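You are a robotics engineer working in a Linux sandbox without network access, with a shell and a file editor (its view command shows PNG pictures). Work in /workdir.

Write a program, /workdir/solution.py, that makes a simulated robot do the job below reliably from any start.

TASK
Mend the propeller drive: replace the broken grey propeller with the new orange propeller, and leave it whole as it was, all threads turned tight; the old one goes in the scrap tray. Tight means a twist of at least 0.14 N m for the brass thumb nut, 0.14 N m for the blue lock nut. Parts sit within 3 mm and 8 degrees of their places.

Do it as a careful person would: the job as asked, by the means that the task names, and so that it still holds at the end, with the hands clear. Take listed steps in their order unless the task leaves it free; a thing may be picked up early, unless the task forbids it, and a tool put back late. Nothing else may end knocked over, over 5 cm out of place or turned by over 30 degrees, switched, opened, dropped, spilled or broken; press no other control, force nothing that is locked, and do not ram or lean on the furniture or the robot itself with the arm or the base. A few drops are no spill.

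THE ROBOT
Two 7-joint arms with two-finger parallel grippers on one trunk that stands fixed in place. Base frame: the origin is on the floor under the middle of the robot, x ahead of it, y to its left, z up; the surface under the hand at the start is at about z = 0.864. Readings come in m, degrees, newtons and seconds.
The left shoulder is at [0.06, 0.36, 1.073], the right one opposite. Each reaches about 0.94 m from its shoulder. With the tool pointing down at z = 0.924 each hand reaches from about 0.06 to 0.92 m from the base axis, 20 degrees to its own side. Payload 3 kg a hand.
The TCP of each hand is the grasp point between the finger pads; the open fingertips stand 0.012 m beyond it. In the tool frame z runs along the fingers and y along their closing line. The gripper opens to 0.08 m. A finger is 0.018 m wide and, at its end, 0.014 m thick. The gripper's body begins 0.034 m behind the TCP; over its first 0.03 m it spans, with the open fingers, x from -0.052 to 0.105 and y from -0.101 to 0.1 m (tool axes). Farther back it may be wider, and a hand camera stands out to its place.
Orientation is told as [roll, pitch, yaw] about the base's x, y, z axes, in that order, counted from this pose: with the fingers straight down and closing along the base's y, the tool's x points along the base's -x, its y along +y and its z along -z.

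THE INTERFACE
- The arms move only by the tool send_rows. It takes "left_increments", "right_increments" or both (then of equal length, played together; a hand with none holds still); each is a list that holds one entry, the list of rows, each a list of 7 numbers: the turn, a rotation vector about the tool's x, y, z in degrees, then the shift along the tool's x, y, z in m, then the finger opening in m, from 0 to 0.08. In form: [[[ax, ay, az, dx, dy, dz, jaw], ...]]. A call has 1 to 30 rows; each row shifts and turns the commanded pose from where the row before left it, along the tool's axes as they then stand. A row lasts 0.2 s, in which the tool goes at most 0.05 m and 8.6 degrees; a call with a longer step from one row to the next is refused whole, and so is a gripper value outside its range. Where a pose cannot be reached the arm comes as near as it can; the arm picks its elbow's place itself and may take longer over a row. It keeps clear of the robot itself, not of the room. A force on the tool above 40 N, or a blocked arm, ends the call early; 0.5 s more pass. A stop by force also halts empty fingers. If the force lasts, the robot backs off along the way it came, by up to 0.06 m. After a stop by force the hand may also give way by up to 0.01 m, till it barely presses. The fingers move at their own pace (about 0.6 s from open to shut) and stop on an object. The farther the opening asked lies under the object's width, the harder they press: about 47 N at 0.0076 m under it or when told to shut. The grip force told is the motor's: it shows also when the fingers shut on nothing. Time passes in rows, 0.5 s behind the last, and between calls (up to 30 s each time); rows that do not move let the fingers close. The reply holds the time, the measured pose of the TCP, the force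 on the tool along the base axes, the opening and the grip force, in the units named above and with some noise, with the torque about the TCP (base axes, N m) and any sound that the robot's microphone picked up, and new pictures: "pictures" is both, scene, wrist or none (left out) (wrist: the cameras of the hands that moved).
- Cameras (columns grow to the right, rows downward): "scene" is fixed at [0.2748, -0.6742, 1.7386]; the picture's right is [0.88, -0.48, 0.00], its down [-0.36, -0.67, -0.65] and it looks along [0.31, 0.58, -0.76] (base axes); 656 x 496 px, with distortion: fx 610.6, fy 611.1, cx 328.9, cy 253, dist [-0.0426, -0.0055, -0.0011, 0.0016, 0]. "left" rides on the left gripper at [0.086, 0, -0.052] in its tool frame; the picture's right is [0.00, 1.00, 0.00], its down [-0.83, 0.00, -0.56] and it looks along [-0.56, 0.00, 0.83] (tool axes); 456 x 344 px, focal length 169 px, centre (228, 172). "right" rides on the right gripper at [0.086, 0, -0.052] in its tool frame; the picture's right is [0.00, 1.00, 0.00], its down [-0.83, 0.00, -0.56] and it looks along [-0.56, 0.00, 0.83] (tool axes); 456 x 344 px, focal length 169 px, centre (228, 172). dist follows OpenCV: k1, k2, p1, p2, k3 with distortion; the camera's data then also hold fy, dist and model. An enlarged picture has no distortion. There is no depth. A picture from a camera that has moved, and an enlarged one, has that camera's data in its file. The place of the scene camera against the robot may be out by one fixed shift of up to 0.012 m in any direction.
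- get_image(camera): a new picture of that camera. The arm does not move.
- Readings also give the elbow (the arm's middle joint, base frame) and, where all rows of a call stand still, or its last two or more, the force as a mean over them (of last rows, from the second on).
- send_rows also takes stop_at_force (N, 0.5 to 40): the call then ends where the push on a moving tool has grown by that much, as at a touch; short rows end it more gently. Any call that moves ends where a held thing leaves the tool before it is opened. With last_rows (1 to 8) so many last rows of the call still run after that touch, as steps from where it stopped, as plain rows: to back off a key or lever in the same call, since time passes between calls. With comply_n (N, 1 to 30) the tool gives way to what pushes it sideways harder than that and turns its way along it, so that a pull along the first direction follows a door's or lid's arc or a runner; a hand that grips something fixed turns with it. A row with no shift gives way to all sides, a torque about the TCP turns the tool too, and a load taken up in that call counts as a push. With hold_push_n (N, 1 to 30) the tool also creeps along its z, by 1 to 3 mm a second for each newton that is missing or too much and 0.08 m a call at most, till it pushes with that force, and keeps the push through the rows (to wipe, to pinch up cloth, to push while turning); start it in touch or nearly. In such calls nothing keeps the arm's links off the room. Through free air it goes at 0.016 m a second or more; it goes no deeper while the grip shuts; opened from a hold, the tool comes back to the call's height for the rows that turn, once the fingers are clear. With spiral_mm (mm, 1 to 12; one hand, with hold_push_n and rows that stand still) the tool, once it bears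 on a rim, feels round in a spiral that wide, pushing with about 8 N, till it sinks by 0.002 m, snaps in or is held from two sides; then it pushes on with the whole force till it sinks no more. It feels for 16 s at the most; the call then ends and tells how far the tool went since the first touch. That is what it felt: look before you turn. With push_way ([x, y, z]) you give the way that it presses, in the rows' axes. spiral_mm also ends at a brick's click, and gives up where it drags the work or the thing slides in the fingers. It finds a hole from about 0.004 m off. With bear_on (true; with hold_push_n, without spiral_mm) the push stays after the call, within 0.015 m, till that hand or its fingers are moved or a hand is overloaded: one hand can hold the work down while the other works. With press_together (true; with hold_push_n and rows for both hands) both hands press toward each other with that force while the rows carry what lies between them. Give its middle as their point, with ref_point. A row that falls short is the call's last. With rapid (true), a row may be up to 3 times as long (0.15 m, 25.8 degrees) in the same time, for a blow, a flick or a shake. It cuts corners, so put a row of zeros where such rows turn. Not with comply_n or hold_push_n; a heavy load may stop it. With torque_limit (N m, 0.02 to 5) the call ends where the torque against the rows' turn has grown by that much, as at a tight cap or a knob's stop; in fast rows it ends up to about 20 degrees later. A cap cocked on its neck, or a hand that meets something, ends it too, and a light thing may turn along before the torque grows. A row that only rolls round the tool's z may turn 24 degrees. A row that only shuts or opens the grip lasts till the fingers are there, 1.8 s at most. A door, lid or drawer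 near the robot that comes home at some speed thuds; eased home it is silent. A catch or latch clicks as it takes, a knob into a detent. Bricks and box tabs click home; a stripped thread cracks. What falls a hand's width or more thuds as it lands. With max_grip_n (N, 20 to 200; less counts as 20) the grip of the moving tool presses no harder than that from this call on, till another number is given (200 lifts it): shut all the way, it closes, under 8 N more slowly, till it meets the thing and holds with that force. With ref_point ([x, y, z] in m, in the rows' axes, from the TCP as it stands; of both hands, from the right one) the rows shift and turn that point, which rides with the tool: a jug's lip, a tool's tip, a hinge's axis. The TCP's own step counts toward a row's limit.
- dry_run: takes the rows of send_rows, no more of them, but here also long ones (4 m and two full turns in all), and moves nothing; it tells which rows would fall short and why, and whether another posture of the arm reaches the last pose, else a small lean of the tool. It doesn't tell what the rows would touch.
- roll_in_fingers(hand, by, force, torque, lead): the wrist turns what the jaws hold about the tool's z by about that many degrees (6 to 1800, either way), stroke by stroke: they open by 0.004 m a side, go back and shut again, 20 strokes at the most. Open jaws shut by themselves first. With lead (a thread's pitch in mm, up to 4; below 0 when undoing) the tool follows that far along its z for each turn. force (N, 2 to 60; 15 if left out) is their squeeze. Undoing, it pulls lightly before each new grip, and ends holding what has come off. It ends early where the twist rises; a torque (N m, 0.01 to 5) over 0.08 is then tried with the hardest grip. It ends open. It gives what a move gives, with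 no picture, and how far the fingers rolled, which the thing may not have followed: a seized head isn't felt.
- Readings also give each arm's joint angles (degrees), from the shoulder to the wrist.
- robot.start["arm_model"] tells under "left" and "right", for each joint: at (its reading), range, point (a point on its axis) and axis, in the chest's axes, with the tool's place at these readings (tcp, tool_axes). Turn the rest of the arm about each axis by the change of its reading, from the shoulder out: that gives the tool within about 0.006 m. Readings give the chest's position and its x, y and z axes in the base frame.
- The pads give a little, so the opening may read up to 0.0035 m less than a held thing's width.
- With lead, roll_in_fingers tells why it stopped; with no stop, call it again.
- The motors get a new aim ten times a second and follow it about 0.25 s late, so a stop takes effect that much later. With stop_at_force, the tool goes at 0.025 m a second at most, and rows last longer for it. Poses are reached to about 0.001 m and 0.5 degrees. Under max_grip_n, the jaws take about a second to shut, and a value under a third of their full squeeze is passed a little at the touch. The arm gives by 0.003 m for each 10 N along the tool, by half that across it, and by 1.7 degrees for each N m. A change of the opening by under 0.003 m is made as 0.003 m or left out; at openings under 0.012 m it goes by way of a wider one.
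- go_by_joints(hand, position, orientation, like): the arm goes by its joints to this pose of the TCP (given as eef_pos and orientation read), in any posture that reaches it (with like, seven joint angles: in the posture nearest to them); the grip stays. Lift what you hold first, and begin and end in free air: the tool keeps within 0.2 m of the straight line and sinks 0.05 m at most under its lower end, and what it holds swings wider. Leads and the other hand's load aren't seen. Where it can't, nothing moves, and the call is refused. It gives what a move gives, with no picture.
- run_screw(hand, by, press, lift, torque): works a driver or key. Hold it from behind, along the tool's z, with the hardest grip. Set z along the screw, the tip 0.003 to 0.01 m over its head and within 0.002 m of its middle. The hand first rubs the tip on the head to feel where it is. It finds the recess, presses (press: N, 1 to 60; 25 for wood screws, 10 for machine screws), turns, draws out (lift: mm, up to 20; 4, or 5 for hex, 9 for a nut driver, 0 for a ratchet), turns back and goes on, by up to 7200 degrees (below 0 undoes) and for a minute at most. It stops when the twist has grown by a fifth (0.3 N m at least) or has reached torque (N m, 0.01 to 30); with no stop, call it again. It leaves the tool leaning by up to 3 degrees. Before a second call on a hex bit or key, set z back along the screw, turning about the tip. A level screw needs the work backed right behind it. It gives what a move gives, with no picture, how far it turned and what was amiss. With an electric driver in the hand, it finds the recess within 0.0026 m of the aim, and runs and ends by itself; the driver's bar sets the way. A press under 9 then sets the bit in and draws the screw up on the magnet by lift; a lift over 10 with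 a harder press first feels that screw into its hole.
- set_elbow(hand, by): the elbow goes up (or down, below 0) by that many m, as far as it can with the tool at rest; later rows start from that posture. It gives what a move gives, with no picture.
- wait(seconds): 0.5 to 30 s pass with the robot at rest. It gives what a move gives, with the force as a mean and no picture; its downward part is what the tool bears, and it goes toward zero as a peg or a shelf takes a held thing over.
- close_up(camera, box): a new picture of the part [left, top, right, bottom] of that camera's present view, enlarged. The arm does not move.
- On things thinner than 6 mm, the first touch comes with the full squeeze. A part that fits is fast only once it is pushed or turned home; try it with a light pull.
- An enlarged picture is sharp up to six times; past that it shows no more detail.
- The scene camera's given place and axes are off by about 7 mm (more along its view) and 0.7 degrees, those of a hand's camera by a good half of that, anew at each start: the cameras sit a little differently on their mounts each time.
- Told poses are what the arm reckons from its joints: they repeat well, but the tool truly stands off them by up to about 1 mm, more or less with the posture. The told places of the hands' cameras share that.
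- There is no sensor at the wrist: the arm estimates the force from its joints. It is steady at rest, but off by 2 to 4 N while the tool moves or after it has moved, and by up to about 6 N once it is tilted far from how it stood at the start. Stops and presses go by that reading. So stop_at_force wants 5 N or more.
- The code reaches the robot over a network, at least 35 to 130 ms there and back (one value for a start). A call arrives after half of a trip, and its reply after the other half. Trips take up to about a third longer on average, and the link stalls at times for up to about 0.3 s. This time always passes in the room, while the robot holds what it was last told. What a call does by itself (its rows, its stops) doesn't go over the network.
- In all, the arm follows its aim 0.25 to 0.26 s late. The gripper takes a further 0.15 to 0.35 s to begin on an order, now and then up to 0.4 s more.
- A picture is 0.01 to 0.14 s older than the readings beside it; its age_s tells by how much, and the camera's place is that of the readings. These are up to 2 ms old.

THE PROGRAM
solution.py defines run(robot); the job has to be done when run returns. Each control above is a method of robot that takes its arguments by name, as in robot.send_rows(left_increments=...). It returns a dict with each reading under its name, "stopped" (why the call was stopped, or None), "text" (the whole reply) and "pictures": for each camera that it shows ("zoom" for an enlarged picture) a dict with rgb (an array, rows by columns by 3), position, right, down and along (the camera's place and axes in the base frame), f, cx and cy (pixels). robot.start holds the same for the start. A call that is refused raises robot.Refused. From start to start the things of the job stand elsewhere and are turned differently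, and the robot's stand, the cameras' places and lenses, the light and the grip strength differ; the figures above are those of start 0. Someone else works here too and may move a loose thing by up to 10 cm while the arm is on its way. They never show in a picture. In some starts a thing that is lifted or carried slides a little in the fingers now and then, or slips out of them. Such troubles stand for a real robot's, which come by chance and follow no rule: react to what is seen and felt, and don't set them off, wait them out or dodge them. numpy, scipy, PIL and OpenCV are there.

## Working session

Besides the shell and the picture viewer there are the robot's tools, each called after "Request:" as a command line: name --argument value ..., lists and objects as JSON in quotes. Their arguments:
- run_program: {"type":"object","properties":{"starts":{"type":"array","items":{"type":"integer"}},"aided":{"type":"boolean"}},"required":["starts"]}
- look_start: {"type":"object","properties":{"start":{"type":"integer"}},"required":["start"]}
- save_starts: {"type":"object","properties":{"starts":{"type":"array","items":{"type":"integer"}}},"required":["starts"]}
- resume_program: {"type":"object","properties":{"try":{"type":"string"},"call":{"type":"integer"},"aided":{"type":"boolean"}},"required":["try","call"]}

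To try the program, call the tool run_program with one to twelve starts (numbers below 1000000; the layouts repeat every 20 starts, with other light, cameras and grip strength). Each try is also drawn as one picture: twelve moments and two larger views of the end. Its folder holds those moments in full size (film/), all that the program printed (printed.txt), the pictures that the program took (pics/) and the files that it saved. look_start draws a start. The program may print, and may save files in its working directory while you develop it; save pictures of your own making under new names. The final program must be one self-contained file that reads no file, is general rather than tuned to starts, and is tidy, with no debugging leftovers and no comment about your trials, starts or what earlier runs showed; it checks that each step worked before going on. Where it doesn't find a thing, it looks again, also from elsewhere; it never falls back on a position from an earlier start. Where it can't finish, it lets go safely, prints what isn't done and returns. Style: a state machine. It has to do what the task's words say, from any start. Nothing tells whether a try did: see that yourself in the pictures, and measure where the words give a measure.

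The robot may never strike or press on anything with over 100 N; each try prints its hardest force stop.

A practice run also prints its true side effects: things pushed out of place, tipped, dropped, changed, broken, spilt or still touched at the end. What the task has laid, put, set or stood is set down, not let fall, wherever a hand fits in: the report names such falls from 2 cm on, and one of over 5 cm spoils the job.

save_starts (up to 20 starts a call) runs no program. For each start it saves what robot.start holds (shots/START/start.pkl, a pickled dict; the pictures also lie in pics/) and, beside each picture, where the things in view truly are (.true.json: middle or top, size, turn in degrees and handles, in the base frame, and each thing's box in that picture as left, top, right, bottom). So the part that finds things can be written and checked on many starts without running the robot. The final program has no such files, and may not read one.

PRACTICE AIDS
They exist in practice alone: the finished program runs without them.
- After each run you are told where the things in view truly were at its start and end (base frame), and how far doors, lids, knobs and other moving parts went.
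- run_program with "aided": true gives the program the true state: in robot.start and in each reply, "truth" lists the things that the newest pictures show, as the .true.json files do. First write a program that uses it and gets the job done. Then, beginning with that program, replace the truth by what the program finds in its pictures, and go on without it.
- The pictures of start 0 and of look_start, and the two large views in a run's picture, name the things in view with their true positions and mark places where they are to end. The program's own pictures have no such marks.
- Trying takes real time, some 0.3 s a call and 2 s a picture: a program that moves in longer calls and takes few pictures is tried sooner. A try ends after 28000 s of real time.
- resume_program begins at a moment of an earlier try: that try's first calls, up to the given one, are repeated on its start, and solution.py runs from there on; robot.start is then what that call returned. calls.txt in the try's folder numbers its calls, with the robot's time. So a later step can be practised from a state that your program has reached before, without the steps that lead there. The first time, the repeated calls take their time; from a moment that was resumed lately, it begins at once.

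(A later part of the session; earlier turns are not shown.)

```bash
cd /workdir && ls && cat build.sh && cat mkx.py && wc -l src/*.py && cat src/b_arm.py
```

```text
__pycache__
build.sh
crop.py
dev.py
e1.py
e2.py
final.py
lib0.py
log.txt
mkx.py
mont.py
old
pics
runs
shots
show.sh
slips.py
solution.py
src
start0
t2.py
t3.py
t4.py
t_cone.py
t_vis.py
tmp
v.png
x1.py
#!/bin/bash
cd /workdir
cat src/a_vision.py src/b_arm.py src/c_job.py > final.py
if [ "$1" = final ]; then cp final.py solution.py; else cat final.py src/z_dev.py $2 > solution.py; fi
python3 -m py_compile solution.py && wc -l solution.py
import sys, pickle, base64, subprocess
# mkx.py run call state < body   (body uses job, robot)
run, call, state = sys.argv[1], int(sys.argv[2]), sys.argv[3]
snaps = pickle.load(open(f'runs/{run}/states.pkl','rb'))
blob = base64.b64encode(snaps[call, state]).decode()
body = sys.stdin.read()
open('tmp/x.py','w').write(f"\ndef run(robot):\n    job = restore(robot, '{blob}', {call})\n    try:\n" + ''.join('        '+l+'\n' for l in body.splitlines()) + "    except Exception: log(traceback.format_exc()); raise\n    finally: pickle.dump(SNAPS, open('states.pkl', 'wb'))\n")
subprocess.run(['./build.sh','dev','tmp/x.py'])
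  335 src/a_vision.py
  220 src/b_arm.py
  729 src/c_job.py
  120 src/z_dev.py
 1404 total


# ---------------------------------------------------------------------------------------- moving

FINGERS_DOWN = np.diag([-1.0, 1.0, -1.0])
FINGERTIPS = 0.012   # how far they stand beyond the TCP
PALM = 0.034         # how far it lies behind the TCP
WRIST = 0.21         # how far it lies behind the TCP
REACH = 0.795        # from the shoulder to the wrist
WIDE_OPEN = 0.08
WRIST_TURN = 150     # each way from the middle of its range
STROKE = 288         # the turn that the wrist gives a nut in one grip


class Setback(Exception):
    """A step did not work out."""


def tool_axes(yaw, tilt=(0, 0)):
    """Fingers down and turned by yaw, then tilted about the tool's x and y."""
    return (Rotation.from_euler('z', yaw, degrees=True).as_matrix() @ FINGERS_DOWN
            @ Rotation.from_rotvec([*tilt, 0], degrees=True).as_matrix())


def hand_boxes(opening):
    """Fingers, body and camera as pairs of opposite corners in the tool's axes."""
    finger = opening / 2 + 0.02
    return np.array([[(-0.009, -finger, -PALM), (0.009, finger, FINGERTIPS)],
                     [(-0.052, -0.101, -0.25), (0.052, 0.101, -PALM)],
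                     [(0, -0.05, -0.1), (0.108, 0.05, -PALM)]])


def turn_between(axes, other):
    return Rotation.from_matrix(axes.T @ other).as_rotvec(degrees=True)


def shift_row(jaw, advance=0.0):
    return [[0, 0, 0, 0, 0, advance, jaw]]


def roll_rows(jaw, turn, advance=0.0, step=24):
    """Rows that roll the tool clockwise, as seen from above, while it goes down by advance."""
    count = max(1, int(np.ceil(abs(turn) / step - 1e-9)))
    return [[0, 0, turn / count, 0, 0, advance / count, jaw]] * count


class Arm:
    """One arm with its hand and camera. Rows build on the commanded pose, which is kept as the aim."""

    def __init__(self, robot, side):
        self.robot, self.side, self.reply = robot, side, robot.start
        self.sign = 1 if side == 'left' else -1
        self.shoulder = np.add(robot.start['chest position'], robot.start['arm_model'][side]['point'][0])
        self.load = None      # the part in the fingers
        self.shaft = None     # where this arm reckons the drive's shaft to stand
        self.tilt = (0, 0)    # that the next moves give the hand
        self.aim_as_measured()
        lens = robot.start['pictures'][side]
        self.lens_place = self.axes.T @ (lens['position'] - self.position)
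        self.lens_axes = np.array([lens['right'], lens['down'], lens['along']]) @ self.axes
        self.lens_size, self.focal = np.array(lens['rgb'].shape[1::-1]), lens['f']
        self.lens_shift = np.zeros(3)   # how far the camera truly is from its told place, in tool axes

    def read(self, name):
        return self.reply[f'{self.side}_{name}']

    @property
    def position(self):
        return np.array(self.read('eef_pos'))

    @property
    def axes(self):
        return Rotation.from_euler('xyz', self.read('orientation'), degrees=True).as_matrix() @ FINGERS_DOWN

    def middle_yaw(self, place):
        """The yaw at which the wrist is in the middle of its range when the hand is at this place."""
        return bearing(place - self.shoulder) - 45 * self.sign

    def yaws_along(self, angle, place, period=180):
        """The yaws in the wrist's range that repeat this angle with this period, the handiest first."""
        middle = self.middle_yaw(place)
        yaws = middle + wrap(angle + np.arange(0, 360, period) - middle)
        return sorted(yaws[abs(yaws - middle) < WRIST_TURN], key=lambda yaw: abs(yaw - middle + 20 * self.sign))

    def yaw_along(self, angle, place):
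        return self.yaws_along(angle, place)[0]

    def yaw_near(self, angle, place):
        middle = self.middle_yaw(place)
        return middle + np.clip(wrap(angle - middle), -WRIST_TURN, WRIST_TURN)

    def within_reach(self, place, height):
        """The point at this height, as near to the place as the arm gets with the fingers down."""
        farthest = np.sqrt(REACH ** 2 - (height + WRIST - self.shoulder[2]) ** 2)
        share = min(1, farthest / distance(place, self.shoulder))
        return at(self.shoulder + share * (place - self.shoulder), height)

    def aim_as_measured(self):
        self.aim, self.aim_axes, self.arrivals = self.position, self.axes, 1
        wrist = bearing(self.aim - self.shoulder) + self.sign * self.read('joint angles')[6]
        _, _, z, w = Rotation.from_matrix(self.aim_axes @ FINGERS_DOWN).as_quat()
        self.yaw = wrist + wrap(2 * np.degrees(np.arctan2(z, w)) - wrist)
        self.jaw = 0.0 if self.read('grasp_force') > 5 else min(self.read('width'), WIDE_OPEN)

    def send(self, rows, **options):
        """Play rows; tells whether a touch that was asked for ended them."""
        rows, start = np.array(rows, float), self.aim
        self.reply = self.robot.send_rows(**{self.side + '_increments': [rows.tolist()]}, **options)
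        for row in rows:
            self.aim = self.aim + self.aim_axes @ row[3:6]
            self.yaw += self.aim_axes[2] @ row[:3]
            self.aim_axes = self.aim_axes @ Rotation.from_rotvec(row[:3], degrees=True).as_matrix()
        self.jaw = rows[-1, 6]
        stopped = self.reply['stopped'] or ''
        touched = 'as much as was asked' in stopped
        if touched:
            way = self.aim - start
            self.aim = start + way * ((self.position - start) @ way) / max(way @ way, 1e-12)
        elif stopped or 'hold_push_n' in options:
            self.aim_as_measured()
        if self.load and ('left the tool' in stopped or self.read('width') < self.load.widths[0]):
            lost, self.load = self.load, None
            lost.place = at(self.position, BENCH)
            raise Setback(f'the {lost.name} slipped out of the fingers')
        if stopped and not touched and 'spiral_mm' not in options:
            raise Setback(f'the {self.side} arm was stopped: {stopped}')
        return touched

    def go(self, position, yaw=None, jaw=None, step=0.048, via=(), **options):
        """Move in straight lines; tells whether a touch that was asked for ended the move."""
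        yaw = self.yaw if yaw is None else yaw
        jaw = self.jaw if jaw is None else jaw
        tilt = turn_between(tool_axes(self.yaw), self.aim_axes)[:2]
        if abs(yaw - self.yaw) > 20 and np.linalg.norm(tilt) < 8:
            self.turn_to(yaw, jaw)
            tilt = turn_between(tool_axes(self.yaw), self.aim_axes)[:2]
        turning_rows = (abs(yaw - self.yaw) + np.linalg.norm(self.tilt - tilt)) / 7.5
        path = [self.aim]
        for stop in (*via, position):
            count = max(np.linalg.norm(stop - path[-1]) / step, turning_rows if stop is position else 0)
            path.extend(np.linspace(path[-1], stop, int(count) + 2)[1:])
        angles = np.linspace([self.yaw, *tilt], [yaw, *self.tilt], len(path))
        axes = [self.aim_axes] + [tool_axes(row[0], row[1:]) for row in angles[1:]]
        rows = [[*turn_between(axes[i], axes[i + 1]), *axes[i].T @ (path[i + 1] - path[i]), jaw]
                for i in range(len(path) - 1)]
        for first in range(0, len(rows), 30):
            if self.send(rows[first:first + 30], **options):
                return True
        self.yaw = yaw
        return False

    def turn_to(self, yaw, jaw=None):
        self.send(roll_rows(self.jaw if jaw is None else jaw, self.yaw - yaw))

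    def arrive(self, position, yaw=None, jaw=None, **options):
        """Move through free air; the pose that is reached refines the reckoning of the aim."""
        self.go(position, yaw, jaw, **options)
        miss = self.position - self.aim
        if np.linalg.norm(miss) > 0.006:
            self.aim_as_measured()
            raise Setback(f'the {self.side} arm does not reach {np.round(position, 3)}')
        self.arrivals += 1
        share = max(1 / self.arrivals, 0.15)
        self.aim = self.aim + share * miss
        twist = share * turn_between(self.aim_axes, self.axes)
        self.aim_axes = self.aim_axes @ Rotation.from_rotvec(twist, degrees=True).as_matrix()

    def rise_to(self, height):
        if self.aim[2] < height - 0.005:
            self.go(at(self.aim, height), step=0.03)

    def travel(self, place, height, yaw=None, jaw=None):
        """Go up to this height if need be, then over to the place."""
        self.rise_to(height)
        self.arrive(at(place, height), yaw, jaw)

    def back_off(self, length, step=0.01):
        self.go(self.aim - length * self.aim_axes[:, 2], step=step)

    def feel(self, target, step=0.002, force=5):
        """Move gently; tells whether the hand met something. A touch counts once it repeats."""
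        left_at_touch = np.inf
        while True:
            stopped = self.go(target, step=step, stop_at_force=force)
            left = np.linalg.norm(target - self.position)
            if left > left_at_touch - 0.001:
                return True
            if not stopped:
                return False
            left_at_touch = left

    def feel_down(self, lowest, **options):
        return self.feel(at(self.aim, lowest), **options)

    def squeeze(self, force=200):
        self.send(shift_row(0), max_grip_n=force)
        return self.read('width')

    def grip(self, part):
        width = self.squeeze()
        if not part.widths[0] < width < part.widths[1]:
            self.release(part.opening)
            raise Setback(f'the fingers missed the {part.name}')
        self.load = part

    def release(self, opening):
        self.load = None
        self.send(shift_row(opening))

    def look(self, point=None, radius=None):
        """A view from the hand's camera, enlarged to this radius about a point if that is given."""
        if point is None:
            picture = self.robot.get_image(camera=self.side)['pictures'][self.side]
        else:
            local = self.lens_axes @ (self.axes.T @ (point - self.position) - self.lens_place)
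            half = self.lens_size * np.clip(radius * self.focal / local[2] / self.lens_size[1], 1 / 12, 1 / 2)
            middle = np.clip(self.lens_size / 2 + self.focal * local[:2] / local[2], half, self.lens_size - half)
            box = [int(round(edge)) for edge in (*(middle - half), *(middle + half))]
            picture = self.robot.close_up(camera=self.side, box=box)['pictures']['zoom']
        return View(picture, self.axes @ self.lens_shift)
```

```bash
cd /workdir && sed -n 1,480p src/c_job.py
```

```text
# --------------------------------------------------------------------------------------- the job

SHAFT_TIP = 0.043        # heights over the backplate
TRAVEL = 0.105
OVERVIEW = BENCH + 0.28  # height from which a lost part is looked for
TRAY_FLOOR = BENCH + 0.004
BY_THE_DRIVE = 0.3       # within this distance of the shaft, parts are carried high
ENTRY = 0.06             # the last stretch to a loose part, which goes along the fingers
PITCH = 0.00125
THREAD = 6 * PITCH       # how far a nut is screwed on
TIGHT = 0.17             # N m, with a margin over what is asked
MAX_SETBACKS = 8         # in one step
MAX_STATES = 40


@dataclass(eq=False)
class Part:
    """A part of the drive: its build, how it is handled, and what is known of its whereabouts."""
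    name: str
    shape: Shape
    radius: float
    thickness: float
    foot: float                 # height of its seat over the backplate
    hang: float                 # from the TCP down to its foot, when held
    widths: tuple               # between which the fingers stand on it
    opening: float              # of the fingers when clear of it
    berth: float                # how far from the drive it is parked
    side_shape: Shape = None
    pitches: tuple = (-20, 40)  # how far the hand can pitch on it before it meets the bench
    seated_top: float = None    # as felt before it was taken off
    place: np.ndarray = None    # off the drive
    angle: float = 0.0
    lying: bool = False         # on its side


def ring(name, contrast, radius, thickness, **handling):
    return Part(name, ring_shape(radius, thickness, contrast), radius, thickness, hang=0.0134,
                widths=(2 * radius - 0.005, 2 * radius + 0.001), opening=2 * radius + 0.016,
                side_shape=lying_shape([(radius, 0), (radius, thickness)], thickness / 2, contrast), **handling)


def propeller(name, shape, **handling):
    return Part(name, shape, 0.0147, 0.012, foot=0, widths=(0.024, 0.031), berth=0.3, **handling)


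class State(Enum):
    SURVEY = auto()
    MEASURE = auto()
    NEXT_STEP = auto()
    TAKE_OFF = auto()
    PICK_UP = auto()
    PARK = auto()
    SCRAP = auto()
    MOUNT = auto()
    SEAT = auto()
    TURN_OVER = auto()
    RECOVER = auto()
    GIVE_UP = auto()
    CLEAR = auto()
    DONE = auto()


class Job:
    """The state machine. Each state is the method of its name, which returns the next state."""

    def __init__(self, robot):
        self.robot = robot
        self.arms = [Arm(robot, 'left'), Arm(robot, 'right')]
        self.cone = Part('spinner cone', CONE_SHAPE, 0.029, 0.074, foot=0, hang=0.074 - PALM,
                         widths=(0.036, 0.061), opening=WIDE_OPEN, berth=0.64,
                         side_shape=lying_shape(CONE, 0.028, GREY), pitches=(-28, 50))
        self.blue = ring('blue lock nut', BLUE, 0.0118, 0.011, foot=0.028, berth=0.44)
        self.brass = ring('brass thumb nut', BRASS, 0.0133, 0.011, foot=0.017, berth=0.36)
        self.washer = ring('washer', GREY, 0.0135, 0.005, foot=0.012, berth=0.28)
        self.old = propeller('old propeller', OLD_SHAPE, hang=0.0138, opening=0.042)
        self.new = propeller('new propeller', NEW_SHAPE, hang=0.0145, opening=0.044)
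        self.nuts, self.propellers = (self.blue, self.brass), (self.old, self.new)
        self.kept = [self.cone, self.blue, self.brass, self.washer]
        self.steps = ([(part, State.PARK) for part in self.kept]
                      + [(self.old, State.SCRAP), (self.new, State.MOUNT)]
                      + [(part, State.MOUNT) for part in reversed(self.kept)])
        self.part = self.goal = self.arm = None   # of the step at hand
        self.worker = self.helper = None          # the arm on the tray's side, and the other one
        self.tray = self.bench = self.blades = None
        self.plate = PLATE
        self.setbacks = self.states = 0
        self.blocked = []                         # postures in which the hand did not get to the part

    def run(self, state=State.SURVEY):
        while state is not State.DONE:
            self.states += 1
            ending = state in (State.GIVE_UP, State.CLEAR)
            if not ending and (self.setbacks > MAX_SETBACKS or self.states > MAX_STATES):
                state, ending = State.GIVE_UP, True
            try:
                state = getattr(self, state.name.lower())()
            except (Setback, self.robot.Refused) as setback:
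                print(f'{state.name}: {setback}')
                self.setbacks += 1
                if ending:
                    state = State.CLEAR if state is State.GIVE_UP else State.DONE
                else:
                    state = State.RECOVER if self.part else State.SURVEY

    # States

    def survey(self):
        """Find the drive, the tray and the new propeller; each new attempt looks from elsewhere."""
        x, y, height = [(0.52, 0.26, 0.36), (0.58, 0.32, 0.32), (0.54, 0.38, 0.36)][self.setbacks % 3]
        for arm in self.arms:
            arm.travel((x, y * arm.sign), BENCH + height, 0, WIDE_OPEN)
        views = [arm.look() for arm in self.arms]
        drive = locate(views, DRIVE_SHAPE, at((0.7, 0), PLATE), (0.22, 0.4))
        if drive.colour < 0.3:
            raise Setback('the drive is not in sight')
        for arm in self.arms:
            arm.shaft = drive.place

        def sight(shape, height, name):
            found = best(locate([view], shape, at((0.7, 0.33 * arm.sign), height), (0.2, 0.33))
                         for arm, view in zip(self.arms, views))
            if found.colour < 0.4 or found.edges < 0.28:
                raise Setback(f'the {name} is not in sight')
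            return found

        self.tray = sight(TRAY_SHAPE, BENCH, 'scrap tray')
        self.new.place, self.new.angle = sight(NEW_SHAPE, STAND, self.new.name)[:2]
        self.worker, self.helper = self.arms if self.tray.place[1] > drive.place[1] else self.arms[::-1]
        self.bench = bare_bench(views)
        return State.MEASURE

    def measure(self):
        """Each hand looks at the cone from two sides, which gives the shaft and its camera's error."""
        for arm in (self.helper, self.worker):
            self.use(arm)
            sights = self.look_from_both_sides(CONE_SHAPE, arm.shaft)
            if not sights:
                raise Setback('the cone is not seen from close by')
            arm.shaft = at(np.mean([found.place for found, _, _ in sights], 0), PLATE)
            error = np.mean([axes.T @ (found.place - arm.shaft) for found, _, axes in sights], 0)
            arm.lens_shift = arm.lens_shift - error
        arm.turn_to(0)
        found = locate([arm.look(arm.shaft, 0.11)], BLADES_SHAPE, arm.shaft, (0, 0))
        if not found.convincing:
            raise Setback('the old propeller is not in sight')
        self.blades = self.old.angle = found.angle
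        return State.NEXT_STEP

    def next_step(self):
        if self.part:
            self.steps.pop(0)
        if not self.steps:
            print('The propeller is replaced.')
            return State.CLEAR
        self.part, self.goal = self.steps[0]
        self.setbacks, self.states, self.blocked = 0, 0, []
        if self.part is self.new:
            self.use(self.helper)
            self.centre_on_shaft(self.plate + SHAFT_TIP - 0.004, 0.022)
        return State.PICK_UP if self.goal is State.MOUNT else State.TAKE_OFF

    def take_off(self):
        """Lift the topmost part off the shaft; a nut is undone first."""
        arm, part = self.use(self.worker), self.part
        if part is self.old:
            self.find_tray()
        top = self.feel_top()
        if part.seated_top is None:
            if abs(top - self.plate - part.foot - part.thickness) > (0.008 if part is self.cone else 0.003):
                raise Setback(f'the {part.name} is not felt in its seat')
            part.seated_top = top
            if part in (self.cone, self.blue):
                self.plate = top - part.foot - part.thickness
        if part is self.blue:
            self.centre_on_shaft(top - part.thickness + part.hang, part.opening)
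        self.reach_around(top)
        if part in self.nuts:
            self.unscrew()
        else:
            arm.grip(part)
        arm.go(at(arm.shaft, arm.aim[2] + 0.014), step=0.002 if part is self.cone else 0.005)
        arm.go(at(arm.shaft, self.over_tip()), step=0.01)
        return State.TURN_OVER if self.goal is State.MOUNT else self.goal

    def pick_up(self):
        """Take the loose part from where it lies now."""
        part = self.part
        if part is self.old:
            self.find_tray()
        self.hover_over_part()
        arm = self.arm
        target, yaw, pitch = self.choose_grip()
        first_yaw = yaw
        if part in (*self.nuts, self.washer) and not part.lying and pitch == 0:
            across = yaw + 90 * np.sign(arm.middle_yaw(target) - yaw)
            if min(self.room(target, angle, 0) for angle in np.linspace(across, yaw, 7)) > 0.002:
                first_yaw = across
        if pitch:
            arm.rise_to(self.plate + TRAVEL)
        arm.tilt = (5 * np.sin(np.radians(yaw)) if part is self.new else 0, pitch)
        target = target + self.lean_offset(yaw)
        entry = target - ENTRY * tool_axes(yaw, arm.tilt)[:, 2]
        self.blocked.append((yaw, pitch))
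        arm.arrive(at(entry, max(arm.aim[2], entry[2])), first_yaw, min(part.opening + 0.004, WIDE_OPEN))
        for stop in (entry, target):
            if arm.feel(stop, step=0.005) and np.linalg.norm(arm.position - target) > 0.006:
                raise Setback(f'the hand met something on its way to the {part.name}')
        self.blocked.pop()
        if first_yaw != yaw:
            arm.squeeze(20)
            arm.release(part.opening)
            arm.turn_to(yaw)
        if part is self.cone and not part.lying:
            arm.feel_down(target[2] - 0.010)
        arm.grip(part)
        arm.back_off(ENTRY if pitch else 0.025, step=0.007)
        arm.tilt = (0.7 * arm.tilt[0], pitch)
        return State.PARK if part.lying else self.goal

    def park(self):
        """Stand the held part on a bare place of the bench, and see that it stands there."""
        self.set_down()
        self.hover_over_part()
        return State.NEXT_STEP if self.goal is State.PARK and not self.part.lying else State.PICK_UP

    def scrap(self):
        """Lay the old propeller in the tray, and see that the tray is still under it."""
        arm, part, floor = self.arm, self.part, TRAY_FLOOR + self.part.hang
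        middle = at(self.tray.place, floor)
        yaw, _ = self.roomiest(middle, arm.yaws_along(self.tray.angle, middle), arm.tilt[1:])
        self.carry(middle + 0.028 * UP, yaw, arm.tilt)
        if not arm.feel_down(floor - 0.008) or arm.position[2] > floor + 0.013:
            raise Setback('the floor of the tray is not felt')
        self.let_go(at(middle, TRAY_FLOOR))
        self.find_tray()
        if not self.in_tray(part.place, margins=(0.115, 0.015)):
            raise Setback(f'the {part.name} is not in the tray')
        return State.NEXT_STEP

    def mount(self):
        """Lower the held part over the shaft and let go once it cannot fall off."""
        arm, part = self.arm, self.part
        above = at(arm.shaft, self.over_tip())
        yaw, _ = self.roomiest(above, arm.yaws_along(self.blades, arm.shaft), arm.tilt[1:])
        self.carry(above + self.lean_offset(yaw), yaw, arm.tilt)
        seated = self.plate + part.foot + part.hang
        if part is self.cone:
            arm.arrive(at(arm.shaft, seated + 0.028), step=0.008)
        arm.feel_down(seated - 0.005, step=0.003, force=6)
        if part is self.cone:
            self.snap_cone()
        elif not self.is_on_shaft():
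            arm.send(shift_row(0) * 5, hold_push_n=8, spiral_mm=5, push_way=(-arm.aim_axes[2]).tolist())
            arm.feel_down(seated - 0.005, step=0.003, force=6)
            if not self.is_on_shaft():
                raise Setback(f'the {part.name} does not go onto the shaft')
        self.let_go(None)
        return State.SEAT

    def seat(self):
        """Feel whether the part on the shaft is home, and bring it there if it is not."""
        arm, part = self.use(self.worker), self.part
        home = self.old.seated_top if part is self.new else part.seated_top
        tight = part not in self.nuts
        for _ in range(4):
            top = self.feel_top()
            if top < home - 0.003:
                raise Setback(f'the {part.name} is not on the shaft')
            if top < home + (0.0025 if part is self.new else 0.0012) and tight:
                return State.NEXT_STEP
            self.reach_around(top)
            if part in self.nuts:
                tight = self.screw_down(top - home)
            elif part is self.cone:
                arm.grip(part)
                self.snap_cone()
            else:
                arm.grip(part)
                self.twist_down()
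            self.let_go(None)
            if not tight and top < home + THREAD / 3:
                print(f'The {part.name} spins freely on its seat: it has to be turned over.')
                return State.TAKE_OFF
        raise Setback(f'the {part.name} does not go home')

    def turn_over(self):
        """Pass the held nut to the other hand, which meets it head-on and so has it the other way up."""
        giver, taker, part = self.worker, self.helper, self.part
        meeting = at(giver.shaft + (-0.03, 0.2 * giver.sign, 0), OVERVIEW)
        toward_taker = heading(90 * taker.sign)
        facing = meeting + (2 * part.hang - part.thickness) * toward_taker
        giver.travel(meeting, OVERVIEW, -90 * giver.sign)
        try:
            giver.tilt, taker.tilt = (0, -90), (90 * taker.sign, 0)
            giver.arrive(meeting)
            taker.arrive(facing + 0.14 * toward_taker, 0, part.opening)
            taker.arrive(facing + 0.025 * toward_taker, step=0.02)
            if taker.feel(facing) and np.linalg.norm(taker.position - facing) > 0.004:
                raise Setback('the hands do not fit together')
            taker.grip(part)
            giver.release(part.opening)
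            self.arm = taker
        finally:
            taker.back_off(0.14, step=0.02)
            giver.back_off(0.1, step=0.02)
            for arm in (giver, taker):
                arm.tilt = (0, 0)
                arm.go(arm.aim)
        self.rest(giver)
        return State.MOUNT

    def recover(self):
        """Find out where the part is now, and take the step up from there."""
        arm, part = self.arm, self.part
        arm.tilt = tuple(turn_between(tool_axes(arm.yaw), arm.aim_axes)[:2])
        if not arm.load:
            arm.release(max(part.opening, arm.jaw))
        if arm.aim[2] < self.plate and abs(arm.tilt[1]) > 8:
            arm.back_off(ENTRY)
        arm.go(at(arm.aim, max(arm.aim[2], self.plate + TRAVEL)), step=0.01 if arm.load else 0.03)
        if arm.load:
            return State.PARK
        arm.tilt = (0, 0)
        if part.place is None or distance(part.place, arm.shaft) < 0.03:
            arm = self.use(self.worker)
            if self.feel_top() > self.plate + part.foot + part.thickness - 0.003:
                part.place = None
                return State.SEAT if self.goal is State.MOUNT else State.TAKE_OFF
            part.place = at(arm.shaft, BENCH)
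        self.search()
        return State.PICK_UP

    def give_up(self):
        """Tell what is left to do, and set down what is held."""
        verbs = {State.PARK: 'take off', State.SCRAP: 'scrap', State.MOUNT: 'fit'}
        print('Not done: ' + '; '.join(f'{verbs[goal]} the {part.name}' for part, goal in self.steps))
        if self.arm and self.arm.load:
            self.set_down()
        return State.CLEAR

    def clear(self):
        for arm in self.arms:
            if arm.load:
                arm.feel_down(BENCH + FINGERTIPS, step=0.005)
                arm.release(arm.load.opening)
            self.rest(arm)
        return State.DONE

    # Arms

    def rest(self, arm):
        arm.tilt = (0, 0)
        arm.rise_to(self.plate + TRAVEL + 0.02)
        arm.go(at((0.5, 0.34 * arm.sign), BENCH + 0.36), 0)

    def use(self, arm):
        if self.arm and self.arm is not arm:
            self.rest(self.arm)
        self.arm = arm
        return arm

    def use_arm_for(self, place):
        """The worker, unless the place is a long way for it and nearer to the helper."""
        ways = [distance(place, arm.shoulder) for arm in (self.worker, self.helper)]
        far = ways[0] > max(ways[1], 0.77) and self.part is not self.old
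        return self.use(self.helper if far else self.worker)

    # Finding things

    def look_from_both_sides(self, shape, place):
        """Two opposite close views of a thing, in which the camera's errors cancel; none if it is gone."""
        arm, sights = self.arm, []
        above = arm.within_reach(place, place[2] + 0.13)
        arm.travel(above, above[2], 0)
        for yaw in (0, -180 * arm.sign):
            if yaw:
                arm.arrive(above, yaw)
            view = arm.look(place + shape.face.mean(0), 0.062)
            found = locate([view], shape, place, (0.024, 0.024), free_depth=True, by_colour=not self.in_tray(place))
            if not found.convincing:
                return []
            sights.append((found, view, arm.axes))
        return sights

    def find_tray(self):
        arm = self.use(self.worker)
        for shift in (0, 0.06, -0.06):
            above = arm.within_reach(self.tray.place + shift * heading(self.tray.angle), self.plate + TRAVEL)
            arm.travel(above, above[2], arm.yaw_along(self.tray.angle, above) + 90 * arm.sign, WIDE_OPEN)
            found = locate([arm.look()], TRAY_SHAPE, self.tray.place, (0.15, 0.15))
            if found.colour > 0.4 and found.edges > 0.25:
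                self.tray = found
                return
        raise Setback('the scrap tray is not in sight')

    def in_tray(self, place, margins=(0, 0)):
        offset = heading(self.tray.angle + np.array([0, 90])) @ (place - self.tray.place)
        return np.all(np.abs(offset) + margins < (0.142, 0.047))

    def hover_over_part(self):
        """Bring a hand right over the loose part and see exactly where that lies now."""
        part = self.part
        for _ in range(6):
            expected = part.place
            self.use_arm_for(expected)
            steady = self.see_propeller() if part in self.propellers else self.see_round_part()
            if steady and distance(part.place, expected) < 0.012:
                return
        raise Setback(f'the {part.name} is not found from close by')

    def see_propeller(self):
        """Update the loose propeller's place from two views; tells whether these agree."""
        arm, part = self.arm, self.part
        if distance(arm.aim, part.place) > 0.05:
            arm.travel(arm.within_reach(part.place, self.plate + TRAVEL), self.plate + TRAVEL, 0, part.opening)
        sights = self.look_from_both_sides(part.shape, part.place)
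        if not sights:
            self.search()
            return False
        (first, _, _), (second, _, _) = sights
        middle = part.shape.face.mean(0)
        place, gap = crossing([view.origin for _, view, _ in sights], [first.place + middle, second.place + middle])
        turn = wrap(second.angle - first.angle, 180)
        part.place = at(place, np.clip(place[2] - middle[2], BENCH, STAND + 0.003))
        part.angle = first.angle + turn / 2
        return gap < 0.003 and abs(turn) < 3 and abs(place[2] - middle[2] - part.place[2]) < 0.004

    def see_round_part(self):
        """Update the place of the cone or of a ring; tells whether it was seen well."""
        arm, part = self.arm, self.part
        slots_matter = part is self.cone and not part.lying
        by_drive = distance(part.place, arm.shaft) < 0.22
        if slots_matter:
            yaw = arm.yaw_along(part.angle, part.place)
        else:
            yaw = arm.yaw_near(bearing(arm.shaft - part.place) if by_drive else 0, part.place)
        if by_drive or distance(arm.aim, part.place) > 0.08:
            arm.travel(arm.within_reach(part.place, self.plate + TRAVEL), self.plate + TRAVEL, yaw, part.opening)
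        if not by_drive:
            arm.travel(arm.within_reach(part.place, BENCH + 0.105), BENCH + 0.105, yaw)
        view, found = self.examine(part.place)
        if not found:
            self.search()
            return False
        if part is not self.cone or part.lying:
            return True
        angle, clearness = slot_angle(view, found.place)
        turn = wrap(angle - part.angle, 180) if clearness > 0.4 else 60
        part.angle += turn
        return slots_matter and abs(turn) < 4

    def examine(self, place):
        """Look closely for the cone or ring near this place, and note how it stands or lies there."""
        part, in_tray = self.part, self.in_tray(place)
        place = at(place, TRAY_FLOOR if in_tray else BENCH)
        view = self.arm.look(place + part.shape.face.mean(0), 0.034 + 1.25 * part.radius)
        found = upright = locate([view], part.shape, place, (0.03, 0.03),
                                 free_depth=part is self.cone, by_colour=not in_tray)
        if upright.edges < 0.75:
            near = at(place if part is self.cone else upright.place, place[2])
            found = best([upright] + [locate([view], part.side_shape, near, (part.radius,) * 2, [angle],
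                                             by_colour=not in_tray) for angle in range(0, 360, 15)])
        if not found.convincing:
            return view, None
        part.place, part.lying = at(found.place, place[2]), found is not upright
        if part.lying:
            part.angle = found.angle
        return view, found

    def search(self):
        """Look over the bench for the part, from above its last place and from around that."""
        part, last = self.part, self.part.place
        for shift, angle in [(0, 0), (0, 180), (0.15, -60), (-0.15, 60), (0.3, 0), (-0.3, 0)]:
            middle = at((np.clip(last[0], 0.64, 0.78), np.clip(last[1] + shift, -0.7, 0.7)), BENCH)
            arm = self.use_arm_for(middle)
            above = arm.within_reach(at((min(middle[0], 0.7), middle[1]), 0), OVERVIEW)
            arm.travel(above, OVERVIEW, arm.yaw_near(angle, above), WIDE_OPEN)
            view = arm.look(middle, 0.2)
```

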